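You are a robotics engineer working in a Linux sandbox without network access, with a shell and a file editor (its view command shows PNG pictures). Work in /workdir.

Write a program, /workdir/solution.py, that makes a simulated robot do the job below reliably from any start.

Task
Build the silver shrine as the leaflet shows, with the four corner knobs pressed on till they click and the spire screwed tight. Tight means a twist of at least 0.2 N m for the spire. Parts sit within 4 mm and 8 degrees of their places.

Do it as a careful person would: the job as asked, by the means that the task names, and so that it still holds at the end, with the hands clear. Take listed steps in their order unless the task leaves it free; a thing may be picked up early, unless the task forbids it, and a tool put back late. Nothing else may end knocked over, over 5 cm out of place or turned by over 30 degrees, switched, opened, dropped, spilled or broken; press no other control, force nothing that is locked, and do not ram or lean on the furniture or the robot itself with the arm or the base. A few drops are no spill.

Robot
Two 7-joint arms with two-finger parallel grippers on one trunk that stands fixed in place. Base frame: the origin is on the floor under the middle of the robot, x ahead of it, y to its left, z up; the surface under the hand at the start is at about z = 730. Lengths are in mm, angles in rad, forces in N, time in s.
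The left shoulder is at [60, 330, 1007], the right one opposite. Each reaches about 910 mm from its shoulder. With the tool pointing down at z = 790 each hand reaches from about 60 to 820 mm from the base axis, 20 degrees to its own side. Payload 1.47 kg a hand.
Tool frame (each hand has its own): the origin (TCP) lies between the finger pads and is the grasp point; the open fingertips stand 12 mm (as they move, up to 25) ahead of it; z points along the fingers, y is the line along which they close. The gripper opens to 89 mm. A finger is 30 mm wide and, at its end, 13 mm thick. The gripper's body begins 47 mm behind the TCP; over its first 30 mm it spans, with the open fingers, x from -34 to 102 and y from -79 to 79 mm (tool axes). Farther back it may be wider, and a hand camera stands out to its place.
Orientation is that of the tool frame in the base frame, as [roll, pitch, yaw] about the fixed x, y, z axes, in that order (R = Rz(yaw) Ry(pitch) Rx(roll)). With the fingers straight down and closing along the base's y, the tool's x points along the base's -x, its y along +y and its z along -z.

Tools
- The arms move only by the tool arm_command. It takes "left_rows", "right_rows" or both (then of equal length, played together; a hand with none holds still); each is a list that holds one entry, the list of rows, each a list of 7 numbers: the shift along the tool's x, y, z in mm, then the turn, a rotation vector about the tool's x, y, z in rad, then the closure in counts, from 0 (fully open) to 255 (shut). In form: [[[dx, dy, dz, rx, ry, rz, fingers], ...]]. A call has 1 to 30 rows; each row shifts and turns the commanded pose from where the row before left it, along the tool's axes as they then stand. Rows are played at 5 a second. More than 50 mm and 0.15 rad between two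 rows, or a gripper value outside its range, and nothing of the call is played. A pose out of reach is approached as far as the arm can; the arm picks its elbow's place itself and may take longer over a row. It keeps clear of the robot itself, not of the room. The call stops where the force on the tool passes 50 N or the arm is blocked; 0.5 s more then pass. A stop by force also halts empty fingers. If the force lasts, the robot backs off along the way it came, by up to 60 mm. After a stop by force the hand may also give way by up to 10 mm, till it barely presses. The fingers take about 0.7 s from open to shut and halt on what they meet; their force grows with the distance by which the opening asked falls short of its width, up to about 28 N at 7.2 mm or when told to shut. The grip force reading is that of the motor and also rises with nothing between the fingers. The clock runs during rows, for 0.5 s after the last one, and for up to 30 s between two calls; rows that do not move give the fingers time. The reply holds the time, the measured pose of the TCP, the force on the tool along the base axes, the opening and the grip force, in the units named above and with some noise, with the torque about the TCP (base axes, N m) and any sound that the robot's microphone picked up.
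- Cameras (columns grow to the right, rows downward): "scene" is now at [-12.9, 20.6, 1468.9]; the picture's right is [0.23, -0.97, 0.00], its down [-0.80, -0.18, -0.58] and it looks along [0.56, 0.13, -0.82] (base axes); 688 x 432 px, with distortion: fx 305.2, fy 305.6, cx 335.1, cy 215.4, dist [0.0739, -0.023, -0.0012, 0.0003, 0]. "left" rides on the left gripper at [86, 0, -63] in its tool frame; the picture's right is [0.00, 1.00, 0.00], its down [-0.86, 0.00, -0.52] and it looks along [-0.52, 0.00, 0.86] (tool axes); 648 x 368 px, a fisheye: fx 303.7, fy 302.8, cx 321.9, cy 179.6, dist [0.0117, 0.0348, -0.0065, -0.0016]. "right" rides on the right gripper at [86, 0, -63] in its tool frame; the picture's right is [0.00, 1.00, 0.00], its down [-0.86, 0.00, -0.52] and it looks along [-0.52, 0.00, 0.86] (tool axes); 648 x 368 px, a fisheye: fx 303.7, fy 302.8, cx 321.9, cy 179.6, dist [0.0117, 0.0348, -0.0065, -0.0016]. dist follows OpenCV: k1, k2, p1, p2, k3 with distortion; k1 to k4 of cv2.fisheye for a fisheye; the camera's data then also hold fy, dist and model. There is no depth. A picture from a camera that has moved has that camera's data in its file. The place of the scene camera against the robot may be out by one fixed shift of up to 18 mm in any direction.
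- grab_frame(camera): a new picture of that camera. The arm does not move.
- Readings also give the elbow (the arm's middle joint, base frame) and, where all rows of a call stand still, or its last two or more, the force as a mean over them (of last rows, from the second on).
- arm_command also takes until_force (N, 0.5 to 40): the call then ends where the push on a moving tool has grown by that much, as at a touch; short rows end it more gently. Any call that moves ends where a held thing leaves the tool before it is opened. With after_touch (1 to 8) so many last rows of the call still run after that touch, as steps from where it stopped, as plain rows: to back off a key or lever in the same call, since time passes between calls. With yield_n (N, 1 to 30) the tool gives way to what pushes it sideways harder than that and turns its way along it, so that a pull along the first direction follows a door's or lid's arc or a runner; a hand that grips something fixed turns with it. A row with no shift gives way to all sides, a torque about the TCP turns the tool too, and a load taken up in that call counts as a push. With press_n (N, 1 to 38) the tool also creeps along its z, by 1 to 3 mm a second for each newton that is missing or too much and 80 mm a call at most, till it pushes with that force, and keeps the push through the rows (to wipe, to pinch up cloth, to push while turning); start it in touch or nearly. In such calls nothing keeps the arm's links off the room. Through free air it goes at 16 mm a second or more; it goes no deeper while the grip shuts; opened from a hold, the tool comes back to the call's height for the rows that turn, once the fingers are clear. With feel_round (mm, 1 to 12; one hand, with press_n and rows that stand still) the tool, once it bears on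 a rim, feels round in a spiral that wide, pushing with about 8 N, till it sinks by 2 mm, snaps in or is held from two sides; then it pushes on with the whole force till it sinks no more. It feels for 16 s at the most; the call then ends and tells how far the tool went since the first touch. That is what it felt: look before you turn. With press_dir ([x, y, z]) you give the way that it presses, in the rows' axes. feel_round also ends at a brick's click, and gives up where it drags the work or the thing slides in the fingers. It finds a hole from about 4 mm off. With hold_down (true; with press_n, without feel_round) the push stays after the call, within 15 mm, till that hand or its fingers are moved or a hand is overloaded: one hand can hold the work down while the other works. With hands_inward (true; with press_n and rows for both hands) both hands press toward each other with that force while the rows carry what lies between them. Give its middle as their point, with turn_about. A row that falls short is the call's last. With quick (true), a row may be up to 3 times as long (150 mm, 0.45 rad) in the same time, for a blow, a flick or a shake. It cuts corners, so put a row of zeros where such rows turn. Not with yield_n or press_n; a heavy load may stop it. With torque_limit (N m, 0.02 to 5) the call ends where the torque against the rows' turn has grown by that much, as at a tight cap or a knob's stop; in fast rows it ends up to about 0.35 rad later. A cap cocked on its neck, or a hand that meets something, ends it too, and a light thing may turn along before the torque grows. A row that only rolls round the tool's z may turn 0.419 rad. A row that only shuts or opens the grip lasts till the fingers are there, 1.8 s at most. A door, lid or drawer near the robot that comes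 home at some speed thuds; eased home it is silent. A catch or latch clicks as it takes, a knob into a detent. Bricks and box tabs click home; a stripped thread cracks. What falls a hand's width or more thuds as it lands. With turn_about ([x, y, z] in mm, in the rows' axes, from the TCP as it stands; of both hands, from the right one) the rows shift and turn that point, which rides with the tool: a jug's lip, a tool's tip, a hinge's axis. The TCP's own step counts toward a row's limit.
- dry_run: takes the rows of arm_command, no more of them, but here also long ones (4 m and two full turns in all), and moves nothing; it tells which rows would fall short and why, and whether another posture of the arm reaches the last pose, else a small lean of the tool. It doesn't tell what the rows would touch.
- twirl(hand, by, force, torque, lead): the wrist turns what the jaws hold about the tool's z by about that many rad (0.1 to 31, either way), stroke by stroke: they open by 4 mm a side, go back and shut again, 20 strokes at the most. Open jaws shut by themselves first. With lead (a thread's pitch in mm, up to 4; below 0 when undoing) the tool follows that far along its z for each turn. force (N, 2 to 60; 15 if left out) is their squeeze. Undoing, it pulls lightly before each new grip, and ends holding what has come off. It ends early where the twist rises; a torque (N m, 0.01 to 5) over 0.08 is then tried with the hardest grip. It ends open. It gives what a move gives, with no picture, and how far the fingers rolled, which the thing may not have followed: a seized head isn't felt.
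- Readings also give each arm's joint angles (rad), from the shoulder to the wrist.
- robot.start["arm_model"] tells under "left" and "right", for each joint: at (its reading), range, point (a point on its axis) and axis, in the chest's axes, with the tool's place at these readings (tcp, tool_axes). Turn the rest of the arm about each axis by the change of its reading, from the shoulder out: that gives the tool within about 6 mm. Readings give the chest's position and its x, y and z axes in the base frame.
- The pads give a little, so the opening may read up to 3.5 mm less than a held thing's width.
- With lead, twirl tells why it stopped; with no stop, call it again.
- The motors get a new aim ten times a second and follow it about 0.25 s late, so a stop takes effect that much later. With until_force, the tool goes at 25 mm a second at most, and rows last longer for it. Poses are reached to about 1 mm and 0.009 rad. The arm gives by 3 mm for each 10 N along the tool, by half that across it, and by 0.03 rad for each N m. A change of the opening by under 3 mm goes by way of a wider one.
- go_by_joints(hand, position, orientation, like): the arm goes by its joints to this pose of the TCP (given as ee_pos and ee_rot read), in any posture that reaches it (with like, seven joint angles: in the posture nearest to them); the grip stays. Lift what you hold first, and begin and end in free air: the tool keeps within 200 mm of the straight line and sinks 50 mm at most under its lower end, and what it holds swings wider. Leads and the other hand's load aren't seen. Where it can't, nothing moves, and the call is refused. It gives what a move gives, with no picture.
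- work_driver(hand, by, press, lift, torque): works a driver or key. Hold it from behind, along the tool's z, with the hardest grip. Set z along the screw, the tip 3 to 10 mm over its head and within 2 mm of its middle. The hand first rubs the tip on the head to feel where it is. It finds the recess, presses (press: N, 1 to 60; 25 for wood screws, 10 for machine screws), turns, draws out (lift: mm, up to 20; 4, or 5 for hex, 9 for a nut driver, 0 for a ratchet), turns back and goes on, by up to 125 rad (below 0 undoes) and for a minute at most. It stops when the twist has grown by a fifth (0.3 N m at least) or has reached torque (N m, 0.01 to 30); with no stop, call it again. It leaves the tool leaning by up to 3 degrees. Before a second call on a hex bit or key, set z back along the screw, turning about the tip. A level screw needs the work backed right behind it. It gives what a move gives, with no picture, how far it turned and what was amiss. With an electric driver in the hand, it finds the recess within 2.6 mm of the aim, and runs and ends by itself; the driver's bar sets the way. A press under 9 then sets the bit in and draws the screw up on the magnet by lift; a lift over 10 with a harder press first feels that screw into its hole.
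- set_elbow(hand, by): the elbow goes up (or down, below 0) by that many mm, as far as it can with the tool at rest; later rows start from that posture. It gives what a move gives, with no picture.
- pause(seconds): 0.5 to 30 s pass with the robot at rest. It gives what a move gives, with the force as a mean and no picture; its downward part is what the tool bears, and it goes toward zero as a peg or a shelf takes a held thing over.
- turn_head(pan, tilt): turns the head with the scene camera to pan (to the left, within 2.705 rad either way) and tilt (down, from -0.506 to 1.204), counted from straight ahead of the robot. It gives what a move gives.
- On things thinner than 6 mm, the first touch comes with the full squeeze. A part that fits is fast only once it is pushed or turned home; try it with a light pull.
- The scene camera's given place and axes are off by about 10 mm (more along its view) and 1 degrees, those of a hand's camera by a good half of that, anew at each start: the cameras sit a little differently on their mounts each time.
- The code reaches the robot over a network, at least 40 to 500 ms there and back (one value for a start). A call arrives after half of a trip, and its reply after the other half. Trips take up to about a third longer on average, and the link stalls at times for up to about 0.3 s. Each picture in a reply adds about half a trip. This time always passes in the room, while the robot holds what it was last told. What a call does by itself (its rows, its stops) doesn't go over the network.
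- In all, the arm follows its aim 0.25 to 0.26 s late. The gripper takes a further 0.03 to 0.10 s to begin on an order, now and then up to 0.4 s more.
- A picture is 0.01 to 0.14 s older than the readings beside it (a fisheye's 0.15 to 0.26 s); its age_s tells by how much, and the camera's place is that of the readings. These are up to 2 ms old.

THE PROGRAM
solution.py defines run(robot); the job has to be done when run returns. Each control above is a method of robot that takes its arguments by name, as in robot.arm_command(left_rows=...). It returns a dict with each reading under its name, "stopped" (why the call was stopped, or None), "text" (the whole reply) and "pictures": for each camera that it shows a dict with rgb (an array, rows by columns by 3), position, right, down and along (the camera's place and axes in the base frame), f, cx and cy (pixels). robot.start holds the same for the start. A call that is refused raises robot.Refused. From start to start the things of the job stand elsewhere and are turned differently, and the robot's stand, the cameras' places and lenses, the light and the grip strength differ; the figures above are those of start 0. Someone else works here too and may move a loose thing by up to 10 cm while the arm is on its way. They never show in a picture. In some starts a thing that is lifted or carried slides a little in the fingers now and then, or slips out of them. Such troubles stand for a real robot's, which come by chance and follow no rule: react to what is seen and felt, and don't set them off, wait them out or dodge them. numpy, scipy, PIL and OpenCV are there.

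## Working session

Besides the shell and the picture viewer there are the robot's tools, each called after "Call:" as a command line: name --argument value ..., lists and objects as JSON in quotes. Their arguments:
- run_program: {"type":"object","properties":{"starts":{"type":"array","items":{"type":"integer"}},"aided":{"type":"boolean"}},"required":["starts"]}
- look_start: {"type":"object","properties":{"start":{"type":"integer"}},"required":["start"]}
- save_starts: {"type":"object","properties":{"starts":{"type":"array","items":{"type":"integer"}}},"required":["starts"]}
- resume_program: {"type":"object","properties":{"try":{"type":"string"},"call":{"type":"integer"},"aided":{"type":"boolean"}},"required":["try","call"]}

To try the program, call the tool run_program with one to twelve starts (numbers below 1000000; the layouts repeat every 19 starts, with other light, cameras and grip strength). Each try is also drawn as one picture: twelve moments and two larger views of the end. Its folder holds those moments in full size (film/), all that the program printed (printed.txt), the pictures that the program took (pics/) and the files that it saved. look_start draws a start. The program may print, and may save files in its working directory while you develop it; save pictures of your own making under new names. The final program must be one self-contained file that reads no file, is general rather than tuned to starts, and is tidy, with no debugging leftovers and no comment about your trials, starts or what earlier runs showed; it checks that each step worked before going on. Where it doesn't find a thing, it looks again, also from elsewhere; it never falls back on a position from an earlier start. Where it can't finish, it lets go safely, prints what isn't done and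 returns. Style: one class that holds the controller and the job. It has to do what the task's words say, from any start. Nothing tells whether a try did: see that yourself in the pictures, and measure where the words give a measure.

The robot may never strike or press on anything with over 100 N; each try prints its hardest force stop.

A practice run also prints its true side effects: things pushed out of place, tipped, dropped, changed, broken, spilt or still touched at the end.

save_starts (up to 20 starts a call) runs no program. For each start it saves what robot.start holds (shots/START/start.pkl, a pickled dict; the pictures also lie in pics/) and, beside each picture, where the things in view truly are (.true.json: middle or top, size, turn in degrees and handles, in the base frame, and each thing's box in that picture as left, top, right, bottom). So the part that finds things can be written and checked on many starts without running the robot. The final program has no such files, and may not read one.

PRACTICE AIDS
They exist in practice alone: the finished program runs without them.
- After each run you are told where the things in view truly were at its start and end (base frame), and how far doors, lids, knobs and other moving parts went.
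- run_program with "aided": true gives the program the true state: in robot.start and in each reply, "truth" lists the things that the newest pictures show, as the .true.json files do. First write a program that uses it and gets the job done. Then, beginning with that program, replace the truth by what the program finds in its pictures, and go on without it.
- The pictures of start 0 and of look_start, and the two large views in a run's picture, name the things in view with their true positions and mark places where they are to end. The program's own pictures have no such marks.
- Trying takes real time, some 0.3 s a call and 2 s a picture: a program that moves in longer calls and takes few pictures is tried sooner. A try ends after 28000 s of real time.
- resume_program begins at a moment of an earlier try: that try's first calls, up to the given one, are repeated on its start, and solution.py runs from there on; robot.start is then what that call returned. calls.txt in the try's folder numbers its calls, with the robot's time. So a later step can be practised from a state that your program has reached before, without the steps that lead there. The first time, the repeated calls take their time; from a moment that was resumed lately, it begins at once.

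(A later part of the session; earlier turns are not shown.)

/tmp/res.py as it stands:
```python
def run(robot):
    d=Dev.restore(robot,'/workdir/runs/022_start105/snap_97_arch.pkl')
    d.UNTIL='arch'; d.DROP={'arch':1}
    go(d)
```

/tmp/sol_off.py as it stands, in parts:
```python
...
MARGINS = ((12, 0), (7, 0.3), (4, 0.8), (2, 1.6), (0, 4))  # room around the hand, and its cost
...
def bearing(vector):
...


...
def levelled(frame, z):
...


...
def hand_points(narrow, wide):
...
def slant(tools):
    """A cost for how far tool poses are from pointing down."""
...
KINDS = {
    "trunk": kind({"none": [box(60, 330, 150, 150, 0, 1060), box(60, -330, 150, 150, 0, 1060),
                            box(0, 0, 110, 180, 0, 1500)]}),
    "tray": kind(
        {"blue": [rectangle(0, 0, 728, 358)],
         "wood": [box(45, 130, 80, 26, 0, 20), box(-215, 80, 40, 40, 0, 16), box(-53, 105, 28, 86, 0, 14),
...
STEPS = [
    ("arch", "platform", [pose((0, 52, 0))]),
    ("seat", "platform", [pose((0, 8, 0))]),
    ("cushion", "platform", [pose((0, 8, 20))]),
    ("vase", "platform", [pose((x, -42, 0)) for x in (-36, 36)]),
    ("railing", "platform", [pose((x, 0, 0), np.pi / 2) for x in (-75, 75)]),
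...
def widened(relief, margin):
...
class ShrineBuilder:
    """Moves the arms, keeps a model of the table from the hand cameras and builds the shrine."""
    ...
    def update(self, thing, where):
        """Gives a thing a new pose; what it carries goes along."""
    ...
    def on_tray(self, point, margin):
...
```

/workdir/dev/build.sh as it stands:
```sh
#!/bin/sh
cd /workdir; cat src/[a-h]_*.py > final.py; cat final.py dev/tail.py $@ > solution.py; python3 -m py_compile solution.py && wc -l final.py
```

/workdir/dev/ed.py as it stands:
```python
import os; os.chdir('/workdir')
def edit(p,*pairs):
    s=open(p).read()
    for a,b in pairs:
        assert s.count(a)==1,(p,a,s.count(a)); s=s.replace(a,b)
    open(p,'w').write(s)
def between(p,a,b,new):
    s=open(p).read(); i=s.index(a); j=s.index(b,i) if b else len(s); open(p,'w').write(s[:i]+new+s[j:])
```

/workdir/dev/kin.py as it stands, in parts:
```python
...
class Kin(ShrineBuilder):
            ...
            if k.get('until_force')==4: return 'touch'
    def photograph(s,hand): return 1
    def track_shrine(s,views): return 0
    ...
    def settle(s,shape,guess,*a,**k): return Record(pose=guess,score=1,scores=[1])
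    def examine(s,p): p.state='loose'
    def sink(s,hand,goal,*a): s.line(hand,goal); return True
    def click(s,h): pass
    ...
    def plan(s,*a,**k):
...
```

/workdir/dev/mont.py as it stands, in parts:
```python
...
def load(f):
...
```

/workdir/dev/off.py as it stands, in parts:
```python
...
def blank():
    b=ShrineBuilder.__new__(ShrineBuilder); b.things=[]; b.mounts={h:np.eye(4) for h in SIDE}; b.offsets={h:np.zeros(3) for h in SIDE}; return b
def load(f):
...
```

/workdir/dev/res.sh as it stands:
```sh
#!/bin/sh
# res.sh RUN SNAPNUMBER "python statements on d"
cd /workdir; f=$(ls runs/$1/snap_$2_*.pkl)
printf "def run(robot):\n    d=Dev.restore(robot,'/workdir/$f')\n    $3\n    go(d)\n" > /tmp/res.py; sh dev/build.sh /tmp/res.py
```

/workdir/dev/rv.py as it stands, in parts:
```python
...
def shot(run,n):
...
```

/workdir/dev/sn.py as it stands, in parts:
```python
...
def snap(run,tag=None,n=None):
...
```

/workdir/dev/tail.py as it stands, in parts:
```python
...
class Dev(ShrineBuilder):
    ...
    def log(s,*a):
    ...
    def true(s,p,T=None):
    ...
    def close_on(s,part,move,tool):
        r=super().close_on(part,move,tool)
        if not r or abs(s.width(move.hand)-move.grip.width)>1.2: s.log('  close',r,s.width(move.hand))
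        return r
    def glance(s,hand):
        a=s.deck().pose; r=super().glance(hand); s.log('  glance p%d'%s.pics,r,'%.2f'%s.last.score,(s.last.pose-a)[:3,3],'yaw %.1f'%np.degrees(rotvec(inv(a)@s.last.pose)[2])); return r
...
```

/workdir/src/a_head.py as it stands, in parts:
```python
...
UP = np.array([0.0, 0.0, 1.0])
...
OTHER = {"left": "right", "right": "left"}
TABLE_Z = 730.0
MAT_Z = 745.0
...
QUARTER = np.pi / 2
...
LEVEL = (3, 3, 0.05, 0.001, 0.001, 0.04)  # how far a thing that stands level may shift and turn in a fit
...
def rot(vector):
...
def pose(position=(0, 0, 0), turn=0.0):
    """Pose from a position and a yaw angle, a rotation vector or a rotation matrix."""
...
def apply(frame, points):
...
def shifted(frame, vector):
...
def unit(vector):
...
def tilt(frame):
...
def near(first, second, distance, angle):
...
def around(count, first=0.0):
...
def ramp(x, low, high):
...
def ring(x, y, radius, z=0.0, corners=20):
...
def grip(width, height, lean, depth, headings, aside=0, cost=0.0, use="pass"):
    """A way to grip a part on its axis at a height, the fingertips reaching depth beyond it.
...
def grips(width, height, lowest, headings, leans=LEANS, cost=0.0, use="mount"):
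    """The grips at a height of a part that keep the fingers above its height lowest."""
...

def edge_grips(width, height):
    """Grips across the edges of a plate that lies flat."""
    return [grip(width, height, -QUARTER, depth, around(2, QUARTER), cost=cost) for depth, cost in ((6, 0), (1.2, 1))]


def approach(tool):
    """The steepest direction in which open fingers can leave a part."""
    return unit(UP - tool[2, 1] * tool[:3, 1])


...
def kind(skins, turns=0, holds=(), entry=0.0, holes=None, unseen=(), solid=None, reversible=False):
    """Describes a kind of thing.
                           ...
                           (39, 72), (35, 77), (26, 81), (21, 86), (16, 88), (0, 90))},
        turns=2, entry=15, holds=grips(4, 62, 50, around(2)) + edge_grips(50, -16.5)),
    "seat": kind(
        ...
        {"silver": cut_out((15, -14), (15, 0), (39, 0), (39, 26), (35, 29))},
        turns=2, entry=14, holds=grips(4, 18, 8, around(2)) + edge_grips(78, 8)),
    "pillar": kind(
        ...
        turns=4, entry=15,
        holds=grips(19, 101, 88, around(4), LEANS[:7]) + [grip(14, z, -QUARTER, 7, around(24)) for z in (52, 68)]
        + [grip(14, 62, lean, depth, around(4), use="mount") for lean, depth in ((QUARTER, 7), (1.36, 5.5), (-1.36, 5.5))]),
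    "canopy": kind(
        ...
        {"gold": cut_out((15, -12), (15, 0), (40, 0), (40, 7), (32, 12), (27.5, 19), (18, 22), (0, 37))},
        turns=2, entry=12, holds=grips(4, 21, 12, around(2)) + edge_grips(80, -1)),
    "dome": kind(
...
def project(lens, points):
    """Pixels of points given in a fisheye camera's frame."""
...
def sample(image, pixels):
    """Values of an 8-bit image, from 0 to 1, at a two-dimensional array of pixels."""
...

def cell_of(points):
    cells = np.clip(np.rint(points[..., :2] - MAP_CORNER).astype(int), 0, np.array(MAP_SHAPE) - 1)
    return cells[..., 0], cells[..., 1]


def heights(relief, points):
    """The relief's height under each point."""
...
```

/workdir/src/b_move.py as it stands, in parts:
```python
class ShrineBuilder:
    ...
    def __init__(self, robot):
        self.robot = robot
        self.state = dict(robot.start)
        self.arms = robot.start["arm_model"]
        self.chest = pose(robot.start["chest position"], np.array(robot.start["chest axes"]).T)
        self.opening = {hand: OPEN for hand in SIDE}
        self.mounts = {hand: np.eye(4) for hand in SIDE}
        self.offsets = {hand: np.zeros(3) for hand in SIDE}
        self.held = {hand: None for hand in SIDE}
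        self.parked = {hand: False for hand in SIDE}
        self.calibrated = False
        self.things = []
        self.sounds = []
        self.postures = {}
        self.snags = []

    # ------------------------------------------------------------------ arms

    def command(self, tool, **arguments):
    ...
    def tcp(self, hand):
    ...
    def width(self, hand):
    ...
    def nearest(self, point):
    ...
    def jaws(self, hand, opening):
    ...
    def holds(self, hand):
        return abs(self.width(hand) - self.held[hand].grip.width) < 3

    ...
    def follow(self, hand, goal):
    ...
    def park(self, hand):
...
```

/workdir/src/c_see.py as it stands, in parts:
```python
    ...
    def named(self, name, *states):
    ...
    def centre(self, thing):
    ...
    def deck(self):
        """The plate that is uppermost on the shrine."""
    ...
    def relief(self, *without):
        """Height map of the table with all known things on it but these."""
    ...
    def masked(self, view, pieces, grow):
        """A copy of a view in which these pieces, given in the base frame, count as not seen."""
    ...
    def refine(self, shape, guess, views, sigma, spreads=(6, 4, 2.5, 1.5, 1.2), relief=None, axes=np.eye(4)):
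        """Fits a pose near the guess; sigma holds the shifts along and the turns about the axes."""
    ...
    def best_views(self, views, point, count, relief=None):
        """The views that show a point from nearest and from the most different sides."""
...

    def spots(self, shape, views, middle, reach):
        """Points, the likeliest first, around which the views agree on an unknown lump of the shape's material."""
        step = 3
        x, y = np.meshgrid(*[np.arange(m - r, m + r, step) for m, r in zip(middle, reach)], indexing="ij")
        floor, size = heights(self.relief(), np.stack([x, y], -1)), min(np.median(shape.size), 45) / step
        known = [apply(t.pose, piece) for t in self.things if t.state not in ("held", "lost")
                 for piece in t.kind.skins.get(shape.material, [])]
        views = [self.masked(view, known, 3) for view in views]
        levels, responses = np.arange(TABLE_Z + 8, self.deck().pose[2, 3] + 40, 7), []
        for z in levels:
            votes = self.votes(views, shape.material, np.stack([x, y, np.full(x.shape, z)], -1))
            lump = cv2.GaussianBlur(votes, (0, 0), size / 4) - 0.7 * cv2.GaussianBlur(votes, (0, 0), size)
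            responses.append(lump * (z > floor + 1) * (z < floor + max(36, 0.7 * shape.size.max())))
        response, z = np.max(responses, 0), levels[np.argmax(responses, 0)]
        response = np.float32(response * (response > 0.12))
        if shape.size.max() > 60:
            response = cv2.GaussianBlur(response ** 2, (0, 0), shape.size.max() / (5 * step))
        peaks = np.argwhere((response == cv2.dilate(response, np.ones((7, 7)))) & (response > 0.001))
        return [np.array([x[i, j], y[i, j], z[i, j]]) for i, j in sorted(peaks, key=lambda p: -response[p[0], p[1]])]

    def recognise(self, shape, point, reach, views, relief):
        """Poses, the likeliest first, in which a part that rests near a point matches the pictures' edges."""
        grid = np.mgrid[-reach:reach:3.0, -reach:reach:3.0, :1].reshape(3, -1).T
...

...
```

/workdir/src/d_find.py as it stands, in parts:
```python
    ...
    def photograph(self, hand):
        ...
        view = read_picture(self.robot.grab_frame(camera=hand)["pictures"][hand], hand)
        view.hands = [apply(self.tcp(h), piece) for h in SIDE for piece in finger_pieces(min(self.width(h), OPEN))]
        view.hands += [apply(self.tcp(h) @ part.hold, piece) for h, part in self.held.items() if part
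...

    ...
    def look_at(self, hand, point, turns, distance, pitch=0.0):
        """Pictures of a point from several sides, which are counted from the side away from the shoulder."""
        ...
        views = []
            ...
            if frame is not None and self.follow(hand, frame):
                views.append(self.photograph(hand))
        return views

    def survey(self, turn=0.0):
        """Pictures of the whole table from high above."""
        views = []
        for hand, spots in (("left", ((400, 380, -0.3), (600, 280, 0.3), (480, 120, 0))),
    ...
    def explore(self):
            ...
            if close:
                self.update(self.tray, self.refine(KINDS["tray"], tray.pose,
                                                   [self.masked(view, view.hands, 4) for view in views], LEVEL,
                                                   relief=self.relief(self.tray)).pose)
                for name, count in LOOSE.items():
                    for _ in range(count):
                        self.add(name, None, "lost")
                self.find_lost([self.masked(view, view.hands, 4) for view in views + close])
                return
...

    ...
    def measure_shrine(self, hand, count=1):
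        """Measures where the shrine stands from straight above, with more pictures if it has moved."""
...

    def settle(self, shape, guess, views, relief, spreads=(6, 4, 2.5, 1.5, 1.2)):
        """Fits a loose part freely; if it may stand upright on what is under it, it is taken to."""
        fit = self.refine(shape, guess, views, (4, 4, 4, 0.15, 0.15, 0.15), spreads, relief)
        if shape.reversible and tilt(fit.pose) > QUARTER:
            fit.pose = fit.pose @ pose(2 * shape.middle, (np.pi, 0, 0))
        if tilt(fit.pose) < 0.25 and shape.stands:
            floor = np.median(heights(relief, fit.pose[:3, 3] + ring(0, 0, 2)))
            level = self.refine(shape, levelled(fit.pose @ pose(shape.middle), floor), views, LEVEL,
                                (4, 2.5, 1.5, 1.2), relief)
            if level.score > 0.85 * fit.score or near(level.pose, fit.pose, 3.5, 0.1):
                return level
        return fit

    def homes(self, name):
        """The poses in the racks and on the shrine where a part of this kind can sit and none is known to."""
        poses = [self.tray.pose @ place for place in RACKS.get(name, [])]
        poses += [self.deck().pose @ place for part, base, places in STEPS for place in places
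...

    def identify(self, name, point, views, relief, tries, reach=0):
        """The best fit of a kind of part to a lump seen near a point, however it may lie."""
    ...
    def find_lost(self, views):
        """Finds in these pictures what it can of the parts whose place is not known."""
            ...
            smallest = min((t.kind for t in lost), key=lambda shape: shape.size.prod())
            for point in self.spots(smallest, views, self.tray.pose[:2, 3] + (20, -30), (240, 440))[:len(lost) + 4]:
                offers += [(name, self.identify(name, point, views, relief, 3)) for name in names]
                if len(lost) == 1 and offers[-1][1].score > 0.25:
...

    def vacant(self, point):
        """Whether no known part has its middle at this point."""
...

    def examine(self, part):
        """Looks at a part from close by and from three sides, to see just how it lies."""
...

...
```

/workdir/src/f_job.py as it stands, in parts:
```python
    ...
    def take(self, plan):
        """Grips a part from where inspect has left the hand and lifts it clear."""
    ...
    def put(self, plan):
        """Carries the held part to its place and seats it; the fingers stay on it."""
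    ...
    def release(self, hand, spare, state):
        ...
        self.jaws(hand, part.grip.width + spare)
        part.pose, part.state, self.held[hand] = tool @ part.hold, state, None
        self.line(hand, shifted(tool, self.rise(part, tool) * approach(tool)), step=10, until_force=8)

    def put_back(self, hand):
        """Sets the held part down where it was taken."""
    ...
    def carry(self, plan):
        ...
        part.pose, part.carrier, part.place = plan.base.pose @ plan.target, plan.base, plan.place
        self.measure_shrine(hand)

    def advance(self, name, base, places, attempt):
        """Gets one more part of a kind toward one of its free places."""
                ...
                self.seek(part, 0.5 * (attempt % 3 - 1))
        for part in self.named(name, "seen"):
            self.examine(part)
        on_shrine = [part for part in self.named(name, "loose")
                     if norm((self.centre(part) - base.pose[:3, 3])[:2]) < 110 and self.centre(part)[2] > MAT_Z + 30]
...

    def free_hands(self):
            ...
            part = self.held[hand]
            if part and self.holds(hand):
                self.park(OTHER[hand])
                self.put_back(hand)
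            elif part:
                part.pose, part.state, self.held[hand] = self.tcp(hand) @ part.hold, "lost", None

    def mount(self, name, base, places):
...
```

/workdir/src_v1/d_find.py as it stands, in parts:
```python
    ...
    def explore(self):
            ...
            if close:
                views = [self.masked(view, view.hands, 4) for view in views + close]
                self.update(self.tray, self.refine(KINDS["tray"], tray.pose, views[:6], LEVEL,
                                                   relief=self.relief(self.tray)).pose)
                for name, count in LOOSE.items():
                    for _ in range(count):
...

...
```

View /tmp/a.png

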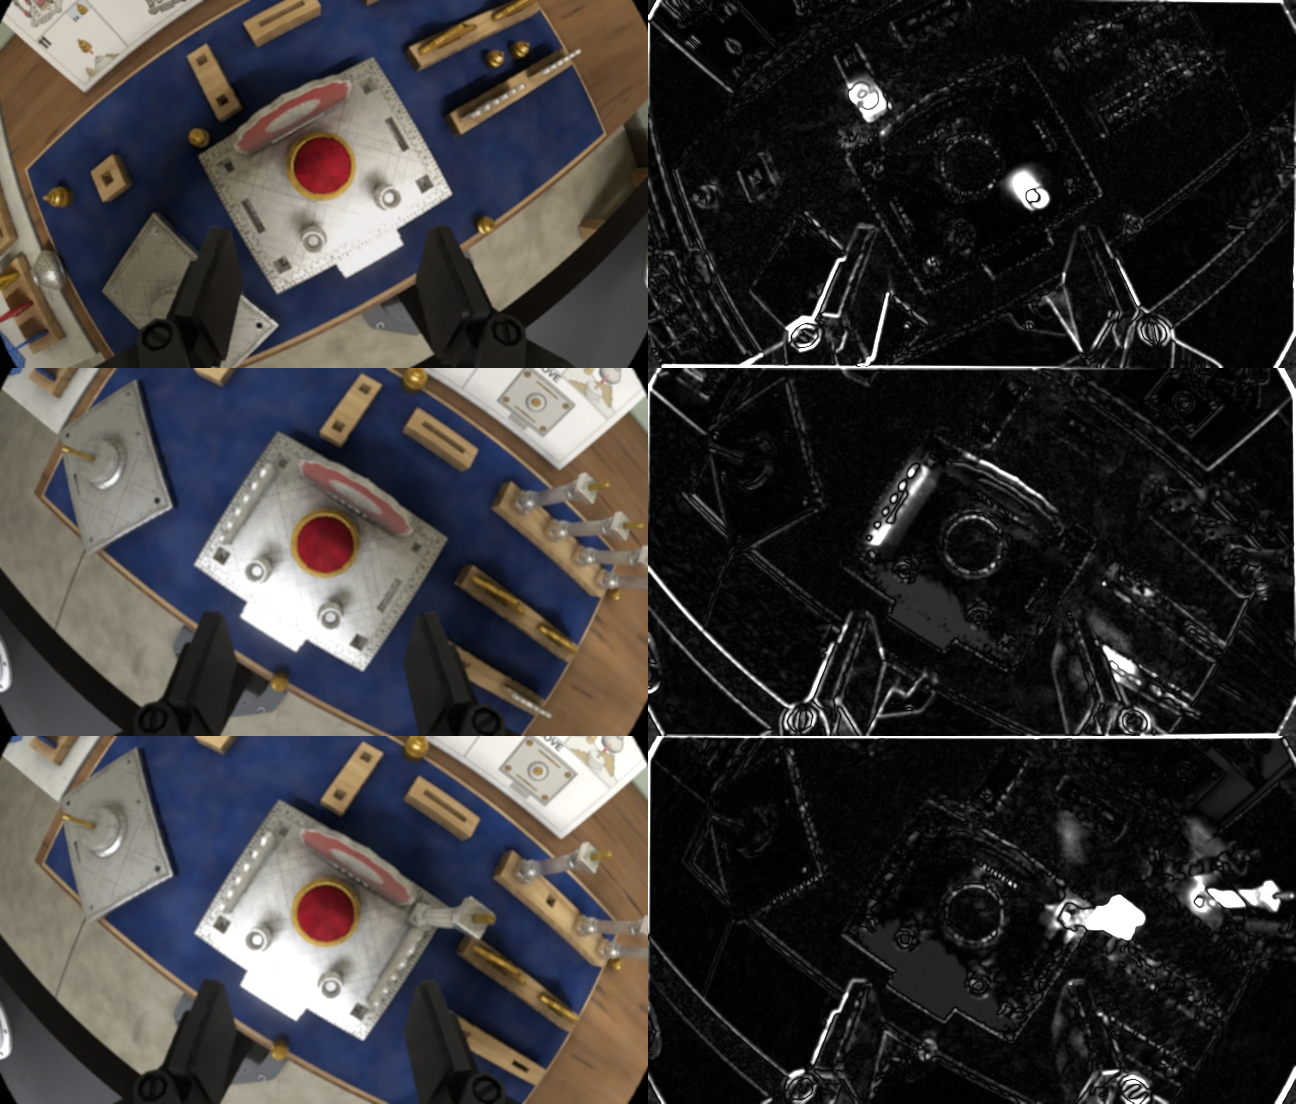

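```bash
cd /workdir; export OMP_NUM_THREADS=1 OPENBLAS_NUM_THREADS=1; PYTHONPATH=dev python3 - <<'E'
from ed import *
between('src/a_head.py','def edge_grips(','def approach(','''def plate_grips(height, lowest, tab, span, level, leans):
    """The grips of a plate: by its faces at the top or at the tab, or across the span that it has at a level."""
    across = [grip(span, level, side * lean, depth, around(2, QUARTER), cost=cost)
              for lean in leans for side in (-1, 1) for depth, cost in ((9, 0), (5, 0.4), (1.5, 1.2))]
    from_below = [grip(4, tab, lean, 9, around(2)) for lean in (np.pi, 2.6, -2.6, 2.1, -2.1)]
    return grips(4, height, lowest, around(2)) + from_below + across


''')
edit('src/a_head.py',
('holds=grips(4, 62, 50, around(2)) + edge_grips(50, -16.5))','holds=plate_grips(62, 50, -4, 50, -16.5, [QUARTER]))'),
('holds=grips(4, 18, 8, around(2)) + edge_grips(78, 8))','holds=plate_grips(18, 8, -4, 78, 12, around(16)[1:8]))'),
('holds=grips(4, 21, 12, around(2)) + edge_grips(80, -1))','holds=plate_grips(21, 12, -3, 80, 3.5, around(16)[1:8]))'),
('''[grip(14, z, -QUARTER, 7, around(24)) for z in (52, 68)]
''','''[grip(14, z, lean, 7, around(24))
                                                           for z in (50, 70) for lean in (-QUARTER, -1.1, -2.05)]
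'''),
('def cell_of(points):','''def changes(view, earlier):
    """A mask of what differs from an earlier view that was taken from almost the same pose."""
    grid = np.stack(np.indices(view.rgb.shape[:2])[::-1], -1)
    flat = (grid - view.lens[2:4]) / view.lens[:2]
    angle = norm(flat, axis=-1, keepdims=True)
    points = 280 * np.concatenate([unit(flat) * np.sin(angle), np.cos(angle)], -1)
    grid = grid + project(view.lens, apply(inv(earlier.given) @ view.given, points)) - project(view.lens, points)
    old, new = (np.log(cv2.GaussianBlur(image, (0, 0), 1) + 0.08)
                for image in (sample(earlier.rgb, grid), view.rgb / np.float32(255)))
    change = ramp(norm(new - old - np.median(new - old, (0, 1)), axis=-1), 0.18, 0.4)
    change = np.uint8(255 * change * sample(earlier.masks["clear"], grid))
    return cv2.morphologyEx(change, cv2.MORPH_OPEN, np.ones((4, 4)))


def cell_of(points):'''))
edit('src/b_move.py',('''        self.snags = []
''','''        self.snags = []
        self.recent = []
        self.blanks = []
'''),
('return abs(self.width(hand) - self.held[hand].grip.width) < 3','return self.width(hand) > 2'))
between('src/c_see.py','    def spots(self','    def recognise','''    def spots(self, shape, views, mask, known):
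        """Points, the likeliest first, where the views' masks agree on a lump that is none of the known pieces."""
        step = 3
        x, y = np.meshgrid(*[np.arange(m - r, m + r, step) for m, r in zip(self.tray.pose[:2, 3], (260, 500))],
                           indexing="ij")
        floor, size = heights(self.relief(), np.stack([x, y], -1)), min(np.median(shape.size), 45) / step
        floor = cv2.erode(floor, np.ones((3, 3)))
        views = [self.masked(view, known, 3) for view in views]
        levels, responses = np.arange(TABLE_Z + 8, self.deck().pose[2, 3] + 80, 7), []
        for z in levels:
            votes = self.votes(views, mask, np.stack([x, y, np.full(x.shape, z)], -1))
            lump = cv2.GaussianBlur(votes, (0, 0), size / 4) - 0.7 * cv2.GaussianBlur(votes, (0, 0), size)
            responses.append(lump * (z > floor + 1) * (z < floor + max(36, 0.7 * shape.size.max())))
        response, z = np.max(responses, 0), levels[np.argmax(responses, 0)]
        response = np.float32(response * (response > 0.12))
        if shape.size.max() > 60:
            response = cv2.GaussianBlur(response ** 4, (0, 0), shape.size.max() / (5 * step)) ** 0.25
        peaks = np.argwhere((response == cv2.dilate(response, np.ones((7, 7)))) & (response > 0.05))
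        points = [np.array([x[i, j], y[i, j], z[i, j]]) for i, j in sorted(peaks, key=lambda p: -response[p[0], p[1]])]
        return sorted(points, key=lambda point: sum(norm((point - blank)[:2]) < 25 for blank in self.blanks))

''')
edit('src/d_find.py',
('''        view.hands = [apply(self.tcp(h), piece)''','''        view.tool = self.tcp(hand)
        view.hands = [apply(self.tcp(h), piece)'''),
('''                views.append(self.photograph(hand))
        return views

    def survey''','''                views.append(self.photograph(hand))
        if self.held[hand] is None:
            self.recent += views
        return views

    def survey'''),
('''            for point in self.spots(smallest, views, self.tray.pose[:2, 3] + (20, -30), (240, 440))[:len(lost) + 4]:
''','''            known = [apply(t.pose, piece) for t in self.things if t.state not in ("held", "lost")
                     for piece in t.kind.skins.get(material, [])]
            for point in self.spots(smallest, views, material, known)[:len(lost) + 4]:
'''))
between('src/d_find.py','    def settle(','    def homes(','''    def settle(self, shape, guess, views, relief, spreads=(6, 4, 2.5, 1.5, 1.2)):
        """Fits a loose part freely; if it may stand upright or lie flat on what is under it, it is taken to."""
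        fit = self.refine(shape, guess, views, (4, 4, 4, 0.15, 0.15, 0.15), spreads, relief)
        if shape.reversible and tilt(fit.pose) > QUARTER:
            fit.pose = fit.pose @ pose(2 * shape.middle, (np.pi, 0, 0))
        top = fit.pose[:3, 2] if shape.stands else fit.pose[:3, 1] * np.sign(fit.pose[2, 1])
        if top[2] > 0.97 and (shape.stands or shape.turns == 2):
            middle, turn = apply(fit.pose, shape.middle), unit(np.cross(top, UP)) * np.arccos(min(top[2], 1))
            flat = pose(middle, rot(turn) @ fit.pose[:3, :3]) @ pose(-shape.middle)
            sunk = np.median(heights(relief, middle + ring(0, 0, 2))) - apply(flat, shape.points)[:, 2].min()
            level = self.refine(shape, shifted(flat, sunk * UP), views, LEVEL, (4, 2.5, 1.5, 1.2), relief)
            if level.score > 0.85 * fit.score or near(level.pose, fit.pose, 3.5, 0.1):
                return level
        return fit

''')
between('src/d_find.py','    def examine(',None,'''    def examine(self, part, point):
        """Looks at a point from close by and from three sides, to see whether and just how a part lies there."""
        views = self.look_at(self.nearest(point), point, (-1.9, 0, 1.9), 150 + part.kind.size.max() / 2)
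        fit = self.identify(part.name, point, views, self.relief(part), 6, 20 * (part.state == "lost"))
        part.state = "lost"
        if fit.score > 0.15 and self.vacant(apply(fit.pose, part.kind.middle)):
            part.pose, part.state = fit.pose, "loose"
        else:
            self.blanks.append(point)

    def retrace(self, part):
        """Looks for a part that has slipped out where the last pictures from before its grip have changed."""
        views, part.state = [], "lost"
        for earlier in self.best_views(self.recent, (self.centre(part) + self.deck().pose[:3, 3]) / 2, 4):
            self.park(OTHER[earlier.hand])
            self.jaws(earlier.hand, 70)
            if self.follow(earlier.hand, earlier.tool):
                views.append(self.photograph(earlier.hand))
                views[-1].masks["changed"] = changes(views[-1], earlier)
        former = [apply(part.pose, piece) for piece in part.kind.pieces]
        for point in (self.spots(part.kind, views, "changed", former)[:3] if views else []) + [self.centre(part)]:
            if part.state == "lost":
                self.examine(part, point)

    def seek(self, part, turn):
        """Looks for a lost part around where it was last, then all over the table."""
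        views = []
        if part.pose is not None:
            point = np.r_[self.centre(part)[:2], MAT_Z + 20]
            views = self.look_at(self.nearest(point), point, turn + np.array([-2.2, -0.7, 0.7, 2.2]), 280)
            self.find_lost(views)
        if part.state == "lost":
            self.find_lost(views + self.survey(turn))

''')
edit('src/f_job.py',
('''        for part in self.named(name, "seen"):
            self.examine(part)
''','''        for part in self.named(name, "seen"):
            self.examine(part, self.centre(part))
'''),
('''            if part and self.holds(hand):
                self.park(OTHER[hand])
                self.put_back(hand)
            elif part:
                part.pose, part.state, self.held[hand] = self.tcp(hand) @ part.hold, "lost", None
''','''            if part is None:
                continue
            self.jaws(hand, 0)
            if self.holds(hand):
                self.park(OTHER[hand])
                self.put_back(hand)
            else:
                self.held[hand] = None
                self.retrace(part)
'''),
('''        self.measure_shrine(hand)

    def advance''','''        self.recent, self.blanks = [], []
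        self.measure_shrine(hand)

    def advance'''))
E
grep -n "recent" src/*.py
```

```text
src/b_move.py:19:        self.recent = []
src/d_find.py:35:            self.recent += views
src/d_find.py:241:        for earlier in self.best_views(self.recent, (self.centre(part) + self.deck().pose[:3, 3]) / 2, 4):
src/f_job.py:219:        self.recent, self.blanks = [], []
```

```bash
cd /workdir; export OMP_NUM_THREADS=1 OPENBLAS_NUM_THREADS=1; PYTHONPATH=dev python3 - <<'E'
from ed import *
between('src/d_find.py','    def retrace(','    def seek(','''    def retrace(self, part):
        """Looks for a part that has slipped out: where it was taken, and where the last pictures have changed."""
        before, self.recent, part.state = self.recent[:1] + self.recent[1:][-3:], [], "lost"
        for earlier in before:
            self.park(OTHER[earlier.hand])
            self.jaws(earlier.hand, 70)
            if self.follow(earlier.hand, earlier.tool):
                self.recent.append(self.photograph(earlier.hand))
                self.recent[-1].masks["changed"] = changes(self.recent[-1], earlier)
        points = [self.centre(part)]
        if self.recent:
            spots = self.spots(part.kind, self.recent, "changed", [apply(part.pose, p) for p in part.kind.pieces])
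            stayed = self.refine(part.kind, part.pose, self.recent, LEVEL, (2.5, 1.5), self.relief()).score > 0.2
            points = points + spots[:3] if stayed else spots[:3] + points
        for point in points:
            if part.state == "lost":
                self.examine(part, point)

''')
edit('src/f_job.py',('''        self.recent, self.blanks = [], []
''',''),('''        part.pose, part.state, self.held[hand] = tool @ part.hold, state, None
''','''        part.pose, part.state, self.held[hand] = tool @ part.hold, state, None
        self.recent, self.blanks = [], []
'''))
edit('dev/tail.py',('''    def examine(s,p):
        a=s.centre(p); super().examine(p);''','''    def spots(s,shape,views,mask,known):
        P=super().spots(shape,views,mask,known)
        if mask=='changed': s.log('changed p%d'%s.pics,len(views),np.round(P[:4]).tolist())
        return P
    def examine(s,p,a):
        super().examine(p,a);'''))
edit('dev/kin.py',("def examine(s,p):","def examine(s,p,a):"),("def photograph(s,hand): return 1","def photograph(s,hand): return Record()"))
edit('dev/off.py',("b.things=[];","b.things=[]; b.blanks=[];"))
E
grep -h "examine" runs/02[26]*/log.txt | grep -v knob | awk '{print $5,$6,$7}' | sort | awk '{k=$1" "$2; a[k]=a[k]" "$3} END{for(k in a) print k,a[k]}' | cut -c1-220;  grep -h "examine" runs/022*/log.txt | grep knob | awk '{printf "%s ",$7}'; echo
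cd dev; cat > r7.py <<'E'
from rv import *
for run,a,c,name in [('026_start128',47,51,'vase'),('026_start121',54,58,'railing'),('026_start121',62,66,'pillar')]:
    b,old=shot(run,a); b2,new=shot(run,c); new.masks['changed']=changes(new,old)
    p=[t for t,u in zip(b.things,b2.things) if t.state=='racked' and u.state=='mounted'][0]; q=b2.things[[i for i,t in enumerate(b.things) if t is p][0]]; p.state='lost'
    t=time.time(); P=b.spots(p.kind,[new],'changed',[apply(p.pose,x) for x in p.kind.pieces]); print(name,'%.1f'%(time.time()-t),b2.centre(q),P)
E
python3 r7.py; cat > r8.py <<'E'
from sn import *
for n in (441,627,637):
    fs=glob.glob('/workdir/runs/026_start122/snap_*'); N=sorted(int(f.split('snap_')[1].split('_')[0]) for f in fs)
print(N[-8:])
for n in (494,637):
    b=snap('026_start122',n=n); part=b.named('railing','loose')[0]; P=[p for p in step('railing')[1] if not any(t.place is p for t in b.named('railing','mounted'))]
    if n==637: part.pose=pose((*part.pose[:2,3],747),bearing(part.pose[:,2]))@pose(turn=(0,QUARTER,0))@pose(turn=QUARTER)
    t=time.time(); p=b.plan([part],b.platform,P); print(part.pose[:3],'%.0f'%(time.time()-t),b.out[-1],p.take.grip.cost,p.put.grip.lean,p.meeting)
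E
python3 r8.py
```

```text
canopy loose  0.26 0.30 0.30 0.30 0.30 0.30 0.30 0.30 0.31 0.32 0.32
railing lost  0.14 0.14
cushion loose  0.45 0.49 0.51 0.55 0.55 0.55 0.58 0.59 0.61 0.61 0.64 0.65 0.65 0.65 0.68 0.69
spire lost  0.03 0.05 0.06 0.11
dome lost  0.02
arch loose  0.34
spire loose  0.28 0.29 0.30 0.31 0.31 0.31 0.32 0.32 0.34
pillar lost  0.07 0.09 0.09 0.13 0.13 0.14 0.15
dome loose  0.48 0.54
railing loose  0.26 0.27 0.27 0.27 0.30 0.30 0.31
vase loose  0.43 0.43 0.43 0.44 0.44 0.44 0.44 0.44 0.44
pillar loose  0.15 0.28 0.31
0.29 0.33 0.24 0.25 0.32 0.32 0.24 0.24 
vase 0.2 [419.14  66.16 791.94] [array([432.79,  69.67, 801.  ]), array([564.79, 162.67, 752.  ])]
railing 0.2 [513.13  27.18 789.09] [array([484.3 ,  25.42, 787.  ]), array([541.3 ,  22.42, 787.  ])]
pillar 0.2 [ 565.22 -122.77  836.64] [array([ 589.3 , -163.58,  815.  ]), array([ 685.3 , -238.58,  780.  ])]
[419, 441, 494, 528, 564, 602, 614, 637]
[[  -0.01   -0.59   -0.8   473.11]
 [  -1.      0.01   -0.   -131.71]
 [   0.01    0.8    -0.59  764.86]] 2 raiL6.3/-1.57>HO 1.2 0 [[  1.    -0.     0.   430.  ]
 [  0.     0.71  -0.71   0.  ]
 [  0.     0.71   0.71 900.  ]
 [  0.     0.     0.     1.  ]]Traceback (most recent call last):
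  File "/workdir/dev/r8.py", line 8, in <module>
    t=time.time(); p=b.plan([part],b.platform,P); print(part.pose[:3],'%.0f'%(time.time()-t),b.out[-1],p.take.grip.cost,p.put.grip.lean,p.meeting)
                     ~~~~~~^^^^^^^^^^^^^^^^^^^^^
  File "/workdir/dev/kin.py", line 40, in plan
    else: raise LookupError('no plan %s (%ds)'%(a[0][0].name,time.time()-t))
          ^^^^^^^^^^^^^^^^^^^^^^^^^^^^^^^^^^^^^^^^^^^^^^^^^^^^^^^^^^^^^^^^^^
LookupError: no plan railing (1s)
```

```bash
cd /workdir; export OMP_NUM_THREADS=1 OPENBLAS_NUM_THREADS=1; PYTHONPATH=dev python3 - <<'E'
from ed import *
edit('src/a_head.py',('''    across = [grip(span, level, side * lean, depth, around(2, QUARTER), cost=cost)
              for lean in leans for side in (-1, 1) for depth, cost in ((9, 0), (5, 0.4), (1.5, 1.2))]
''','''    across = [grip(span, level, side * lean, depth, around(2, QUARTER), aside, 5 / depth + abs(aside) / 20)
              for lean, side, depth, aside in itertools.product(leans, (-1, 1), (9, 5, 1.3), asides)]
'''),('def plate_grips(height, lowest, tab, span, level, leans):','def plate_grips(height, lowest, tab, span, level, leans=around(16)[1:8], asides=(-10, 0, 10)):'),
('-16.5, [QUARTER]))','-16.5, [QUARTER], [0]))'),(', 12, around(16)[1:8]))',', 13))'),(', 3.5, around(16)[1:8]))',', 3.5))'))
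edit('src/d_find.py',('20 * (part.state == "lost"))\n        part.state = "lost"\n        if fit.score > 0.15','35 * (part.state == "lost"))\n        part.state = "lost"\n        if fit.score > 0.17'))
edit('dev/r8.py',('bearing(part.pose[:,2]))@','bearing(part.pose[:,2]))@'),('p.take.grip.cost,','p.take.grip.cost,p.take.grip.lean,'))
E
cd dev; python3 r8.py; cd ..; sh dev/res.sh 026_start122 441 "d.UNTIL='railing'"; python3 - <<'E'
import pickle
d=pickle.load(open('/workdir/runs/026_start122/snap_494_railing.pkl','rb')) if 0 else None
E
grep -n "TROUBLE" runs/026_start122/log.txt | cut -c1-100
```

```text
[419, 441, 494, 528, 564, 602, 614, 637]
[[  -0.01   -0.59   -0.8   473.11]
 [  -1.      0.01   -0.   -131.71]
 [   0.01    0.8    -0.59  764.86]] 3 raiL3.1/2.36>HO 1.0555555555555556 2.356194490192345 0 [[  1.    -0.     0.   430.  ]
 [  0.     0.38  -0.92   0.  ]
 [  0.     0.92   0.38 900.  ]
 [  0.     0.     0.     1.  ]]
1676 final.py
13:150 265s TROUBLE the arch did not go into its place
49:441 747s TROUBLE the left hand was stopped on its way: stopped in row 1 (left hand): the held thi
55:494 897s TROUBLE the railing could not be gripped
60:528 987s TROUBLE the railing could not be gripped
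65:564 1075s TROUBLE the railing could not be gripped
71:602 1174s TROUBLE the railing could not be gripped
73:614 1202s TROUBLE the railing was not found
76:637 1302s TROUBLE there is no way to bring the railing to its placeTraceback (most recent call last):
  File "/workdir/dev/r8.py", line 8, in <module>
    t=time.time(); p=b.plan([part],b.platform,P); print(part.pose[:3],'%.0f'%(time.time()-t),b.out[-1],p.take.grip.cost,p.take.grip.lean,p.put.grip.lean,p.meeting)
                     ~~~~~~^^^^^^^^^^^^^^^^^^^^^
  File "/workdir/dev/kin.py", line 40, in plan
    else: raise LookupError('no plan %s (%ds)'%(a[0][0].name,time.time()-t))
          ^^^^^^^^^^^^^^^^^^^^^^^^^^^^^^^^^^^^^^^^^^^^^^^^^^^^^^^^^^^^^^^^^^
LookupError: no plan railing (2s)
```

```bash
cd /workdir/dev; export OMP_NUM_THREADS=1 OPENBLAS_NUM_THREADS=1; cat > r9.py <<'E'
from sn import *
b=snap('026_start122',n=637); part=b.named('railing','loose')[0]
part.pose=pose((*part.pose[:2,3],747),bearing(part.pose[:,2]))@pose(turn=(0,QUARTER,0))@pose(turn=QUARTER)
print(part.pose,b.tray.pose[:3],[ (t.name,b.centre(t)) for t in b.things if t.pose is not None and norm(b.centre(t)-b.centre(part))<110])
R=b.relief(part); maps=[widened(R,m) for m,_ in MARGINS]
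for g in part.kind.grips:
    if g.width>70 and abs(abs(g.lean)-QUARTER)<.01 and g.cost>3:
        for T in part.pose@g.tools:
            if slant(T)<1:
                P=apply(T,hand_points(78,86)); bad=P[P[:,2]<heights(R,P)+.5]
                print(g.lean,T[:3,3],len(bad),bad[:2],heights(R,bad[:2]))
E
python3 r9.py
```

```text
[[   0.      0.     -1.    465.24]
 [  -1.     -0.     -0.   -245.23]
 [  -0.      1.      0.    747.  ]
 [   0.      0.      0.      1.  ]] [[  0.     1.     0.   551.62]
 [ -1.     0.     0.    52.88]
 [  0.    -0.     1.   745.27]] [('railing', array([ 457.74, -245.24,  747.  ]))]
-1.5707963267948966 [ 442.24 -245.27  761.86] 132 [[ 427.15 -193.3   745.7 ]
 [ 430.15 -193.29  745.7 ]] [745.76 745.76]
-1.5707963267948966 [ 452.24 -245.25  761.86] 132 [[ 437.15 -193.28  745.7 ]
 [ 440.15 -193.27  745.7 ]] [745.76 745.76]
-1.5707963267948966 [ 462.24 -245.23  761.86] 132 [[ 447.15 -193.26  745.7 ]
 [ 450.15 -193.26  745.7 ]] [745.76 745.76]
1.5707963267948966 [ 462.24 -245.23  761.86] 132 [[ 477.33 -297.21  745.7 ]
 [ 474.33 -297.21  745.7 ]] [745.76 745.76]
1.5707963267948966 [ 452.24 -245.25  761.86] 132 [[ 467.33 -297.23  745.7 ]
 [ 464.33 -297.23  745.7 ]] [745.76 745.76]
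1.5707963267948966 [ 442.24 -245.27  761.86] 132 [[ 457.33 -297.24  745.7 ]
 [ 454.33 -297.25  745.7 ]] [745.76 745.76]
```

```bash
cd /workdir; export OMP_NUM_THREADS=1 OPENBLAS_NUM_THREADS=1; PYTHONPATH=dev python3 - <<'E'
from ed import *
edit('src/d_find.py',('''                self.update(self.tray, self.refine(KINDS["tray"], tray.pose,
                                                   [self.masked(view, view.hands, 4) for view in views], LEVEL,
                                                   relief=self.relief(self.tray)).pose)
''','''                views = [self.masked(view, view.hands, 4) for view in views + close]
                tray = self.refine(KINDS["tray"], tray.pose, views[:-len(close)], LEVEL, relief=self.relief(self.tray))
                self.update(self.tray, levelled(tray.pose, MAT_Z))
'''),('''self.find_lost([self.masked(view, view.hands, 4) for view in views + close])''','self.find_lost(views)'))
edit('dev/tail.py',('''        if not r or abs(s.width(move.hand)-move.grip.width)>1.2: s.log('  close',r,s.width(move.hand))
        return r
''','''        if not r or abs(s.closed-move.grip.width)>1.2: s.log('  close',r,s.closed,'of',move.grip.width,s.true(part))
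        return r
    def jaws(s,hand,opening):
        super().jaws(hand,opening)
        if opening==0: s.closed=s.width(hand)
    def hand_over(s,plan):
        s.log('  handover',s.true(plan.part,s.tcp(plan.take.hand)@plan.part.hold)); super().hand_over(plan); s.log('  handed',s.width(plan.put.hand))
'''))
E
sh dev/res.sh 026_start122 441 "d.UNTIL='railing'"
```

```text
1676 final.py
```

Call:
resume_program --try "026_start122" --call 441 --aided true

```text
start 122: the program ran to its end; ended at 944 s after 84 calls; force stops 0; side effects: none; picture: runs/027_start122/film.png
truly, at the start (base frame, mm): shrine platform middle [501.0, 52.0, 763.0], turned -90.0 degrees; pillar middle [672.0, -103.0, 820.0], turned -90.0 degrees; pillar middle [672.0, -158.0, 820.0], turned -90.0 degrees; pillar middle [672.0, -213.0, 820.0], turned -90.0 degrees; pillar middle [672.0, -268.0, 820.0], turned -90.0 degrees; railing middle [492.0, -133.0, 772.0], turned -90.0 degrees; railing middle [492.0, -243.0, 772.0], turned -90.0 degrees; red arch middle [682.0, 7.0, 802.0], turned -90.0 degrees; lotus seat middle [632.0, 267.0, 768.0], turned -90.0 degrees; velvet cushion middle [711.0, 289.0, 754.0], turned 150.0 degrees; little vase middle [630.0, 105.0, 769.0], turned -90.0 degrees; little vase middle [684.0, 105.0, 769.0], turned -90.0 degrees; canopy middle [484.0, 278.0, 788.0], turned -176.0 degrees; shrine dome middle [579.0, 418.0, 766.0], turned 113.0 degrees; gable middle [572.0, -133.0, 778.0], turned -90.0 degrees; gable middle [572.0, -243.0, 778.0], turned -90.0 degrees
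truly, at the end (base frame, mm): shrine platform middle [501.0, 53.0, 763.0], turned -90.0 degrees; pillar middle [672.0, -103.0, 820.0], turned -90.0 degrees; pillar middle [672.0, -158.0, 820.0], turned -90.0 degrees; pillar middle [672.0, -213.0, 820.0], turned -90.0 degrees; pillar middle [672.0, -268.0, 820.0], turned -90.0 degrees; railing middle [512.0, -22.0, 788.0], turned 0.0 degrees; railing middle [511.0, 128.0, 788.0], turned 1.0 degrees; red arch middle [564.0, 53.0, 818.0], turned 90.0 degrees; lotus seat middle [520.0, 53.0, 788.0], turned 90.0 degrees; velvet cushion middle [521.0, 53.0, 810.0], turned 130.0 degrees; little vase middle [470.0, 89.0, 791.0], turned -74.0 degrees; little vase middle [470.0, 16.0, 791.0], turned 165.0 degrees; canopy middle [484.0, 278.0, 788.0], turned -176.0 degrees; shrine dome middle [579.0, 418.0, 766.0], turned 113.0 degrees; gable middle [572.0, -133.0, 778.0], turned -90.0 degrees; gable middle [572.0, -243.0, 778.0], turned -90.0 degrees
```

```bash
cd /workdir; cut -c1-220 runs/027*/log.txt
```

```text
456 774s found p72 railing [ 516 -135  768] t109;
466 820s examine p75 railing loose 0.35 [ 516 -135  768] t108 moved [-0.1 -0.1 -0.3] TRUE [ 0.6  0.5 -0.5] t109
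466 820s PLAN railing right cost 10.6 lean 1.96 spare 8 [ 516 -135  768] t108 -> [75.  0.] HANDOVER cpu 68 real 841
476 862s   inspect p78 True 0.33 [0.30 0.38 0.32] moved [-0.2  0.1 -0.1] t109 TRUE [ 0.4  0.6 -0.6] t109
485 874s   handover TRUE [ 1.1  1.  -0.9] t109
503 907s   handed 3.9
504 907s REFUSED go_by_joints it found no way there; nothing moved
510 922s   glance p79 True 0.33 [-0.   0.  -0.1] yaw -0.1
516 930s   sink True [ 0.1 -0.6  0.9] calls 6 w 3.9 held TRUE [-0.  -1.   1.6] t0
525 944s   track p80 True 0.36 [0.36] [0.3 0.1] yaw -0.1 TRUE [-0.2  0.2  0. ] t0
525 944s LookupError('until')
525 944s END cpu 70 real 965
```

```bash
cd /workdir/dev; export OMP_NUM_THREADS=1 OPENBLAS_NUM_THREADS=1; cat > fz.py <<'E'
"""random fallen poses: does the planner find a way?"""
from sn import *
def dense(shape):
    P=[]
    for skin in shape.skins.values():
        for p in skin:
            w=np.random.default_rng(0).random((120,1)); i=np.random.default_rng(1).integers(len(p),size=(2,120)); P+=[p,p[i[0]]*w+p[i[1]]*(1-w)]
    return np.vstack(P)-shape.middle
def fall(b,part,rng,R):
    sh=part.kind; P=dense(sh); a=b.centre(part)[:2]; c=b.platform.pose[:2,3]
    while True:
        xy=a+(c-a)*rng.random()**1.5+rng.normal(size=2)*40
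        if b.on_tray(np.r_[xy,745],-15): break
    M=Rotation.random(random_state=rng.integers(1e9)).as_matrix()
    def z(M,xy): Q=P@M.T; return (heights(R,np.r_[xy,0]+Q)-Q[:,2]).max()
    h=z(M,xy)
    for k in range(900):
        s=rng.choice((0.02,0.08,0.25)); M2=rot(rng.normal(size=3)*s)@M; xy2=xy+rng.normal(size=2)*s*8; h2=z(M2,xy2)
        if h2<h-0.15*norm(xy2-xy): M,xy,h=M2,xy2,h2
    T=pose((*xy,h),M)@pose(-sh.middle)
    top=T[:3,2] if sh.stands else T[:3,1]*np.sign(T[2,1])
    if top[2]>0.99 and (sh.stands or sh.turns==2):
        M=rot(np.cross(top,UP))@M; T=pose((*xy,0),M)@pose(-sh.middle); T=shifted(T,(z(M,xy))*UP)
    if not sh.turns: T=pose(T[:3,3],bearing(T[:,2]))@pose(turn=(0,tilt(T),0))
    return T
def world(n,name):
    b=Kin(pickle.load(open(f'/workdir/data/world{n}.pkl','rb')))
    for nm,base,P in STEPS:
        B=b.named(base)[0]
        for k,(t,p) in enumerate(zip(b.named(nm),P)):
            if nm==name and k==len(P)//2: return b,t,B,P[k:]
            t.pose,t.state,t.place=B.pose@p,'mounted',p
def trial(name,seed):
    rng=np.random.default_rng(seed); n=seed%19; b,part,base,P=world(n,name)
    part.pose=fall(b,part,rng,b.relief(part)); part.state='loose'; T0=part.pose; return b,part,base,P
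if __name__=='__main__':
  for name in sys.argv[3:]:
    out=[]; t0=time.time()
    for seed in range(int(sys.argv[1]),int(sys.argv[2])):
        b,part,base,P=trial(name,seed); d='%d:z%d,t%d'%(seed,b.centre(part)[2]-745,np.degrees(tilt(part.pose))); r=''
        for k in range(3):
            p=ShrineBuilder.plan(b,[part],base,P)
            if p is None: r+='NONE'; break
            if p.base is not b.tray: r+='H' if p.meeting is not None else 'D'; break
            r+='s'; part.pose=b.tray.pose@p.target
        out.append((d,r))
    bad=[d+'='+r for d,r in out if r[-1] not in 'HD']
    print(name,'%.0fs'%(time.time()-t0),' '.join(r for d,r in out),'| bad:',' '.join(bad),flush=True)
E
(timeout 560 python3 fz.py 0 14 arch railing gable pillar seat > /tmp/f1.txt 2>&1 &  timeout 560 python3 fz.py 0 14 knob vase cushion spire dome > /tmp/f2.txt 2>&1; wait); cat /tmp/f1.txt /tmp/f2.txt
```

```text
arch 31s NONE NONE NONE H H H NONE H NONE H H H NONE H | bad: 0:z33,t64=NONE 1:z15,t82=NONE 2:z14,t78=NONE 6:z50,t124=NONE 8:z27,t60=NONE 12:z18,t88=NONE
railing 35s sH H NONE H NONE NONE NONE NONE H H H H H H | bad: 2:z13,t59=NONE 4:z61,t92=NONE 5:z20,t26=NONE 6:z43,t90=NONE 7:z15,t119=NONE
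gable 28s NONE NONE NONE NONE NONE H NONE NONE H NONE NONE NONE NONE D | bad: 0:z2,t89=NONE 1:z18,t63=NONE 2:z2,t89=NONE 3:z12,t116=NONE 4:z165,t116=NONE 6:z2,t90=NONE 7:z17,t94=NONE 9:z2,t90=NONE 10:z23,t32=NONE 11:z2,t90=NONE 12:z12,t108=NONE
pillar 72s NONE D H NONE H NONE NONE NONE NONE NONE NONE NONE NONE NONE | bad: 0:z9,t90=NONE 3:z25,t107=NONE 5:z12,t89=NONE 6:z24,t97=NONE 7:z9,t90=NONE 8:z9,t90=NONE 9:z10,t90=NONE 10:z29,t71=NONE 11:z9,t90=NONE 12:z24,t107=NONE 13:z30,t69=NONE
seat 203s D D D D D sD D D D sD sD D D D | bad: 
knob 146s NONE NONE NONE NONE NONE NONE NONE NONE NONE NONE NONE NONE NONE NONE | bad: 0:z160,t121=NONE 1:z27,t123=NONE 2:z8,t121=NONE 3:z8,t121=NONE 4:z160,t121=NONE 5:z8,t121=NONE 6:z8,t121=NONE 7:z7,t121=NONE 8:z160,t121=NONE 9:z8,t121=NONE 10:z160,t122=NONE 11:z8,t122=NONE 12:z8,t121=NONE 13:z160,t121=NONE
vase 103s D D NONE D D D D NONE NONE NONE NONE NONE NONE NONE | bad: 2:z10,t77=NONE 7:z10,t77=NONE 8:z10,t77=NONE 9:z46,t77=NONE 10:z52,t50=NONE 11:z10,t77=NONE 12:z10,t77=NONE 13:z11,t77=NONE
cushion 42s NONE D NONE NONE NONE NONE D NONE D D sD D NONE D | bad: 0:z9,t179=NONE 2:z9,t179=NONE 3:z9,t179=NONE 4:z45,t179=NONE 5:z45,t179=NONE 7:z22,t90=NONE 12:z9,t179=NONE
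spire 33s NONE sD sD sD sD NONE NONE sD D NONE NONE sD NONE NONE | bad: 0:z10,t119=NONE 5:z163,t119=NONE 6:z163,t119=NONE 9:z163,t119=NONE 10:z163,t118=NONE 12:z10,t119=NONE 13:z11,t119=NONE
dome 82s H D H H NONE D D D D D D D H H | bad: 4:z21,t124=NONE
```

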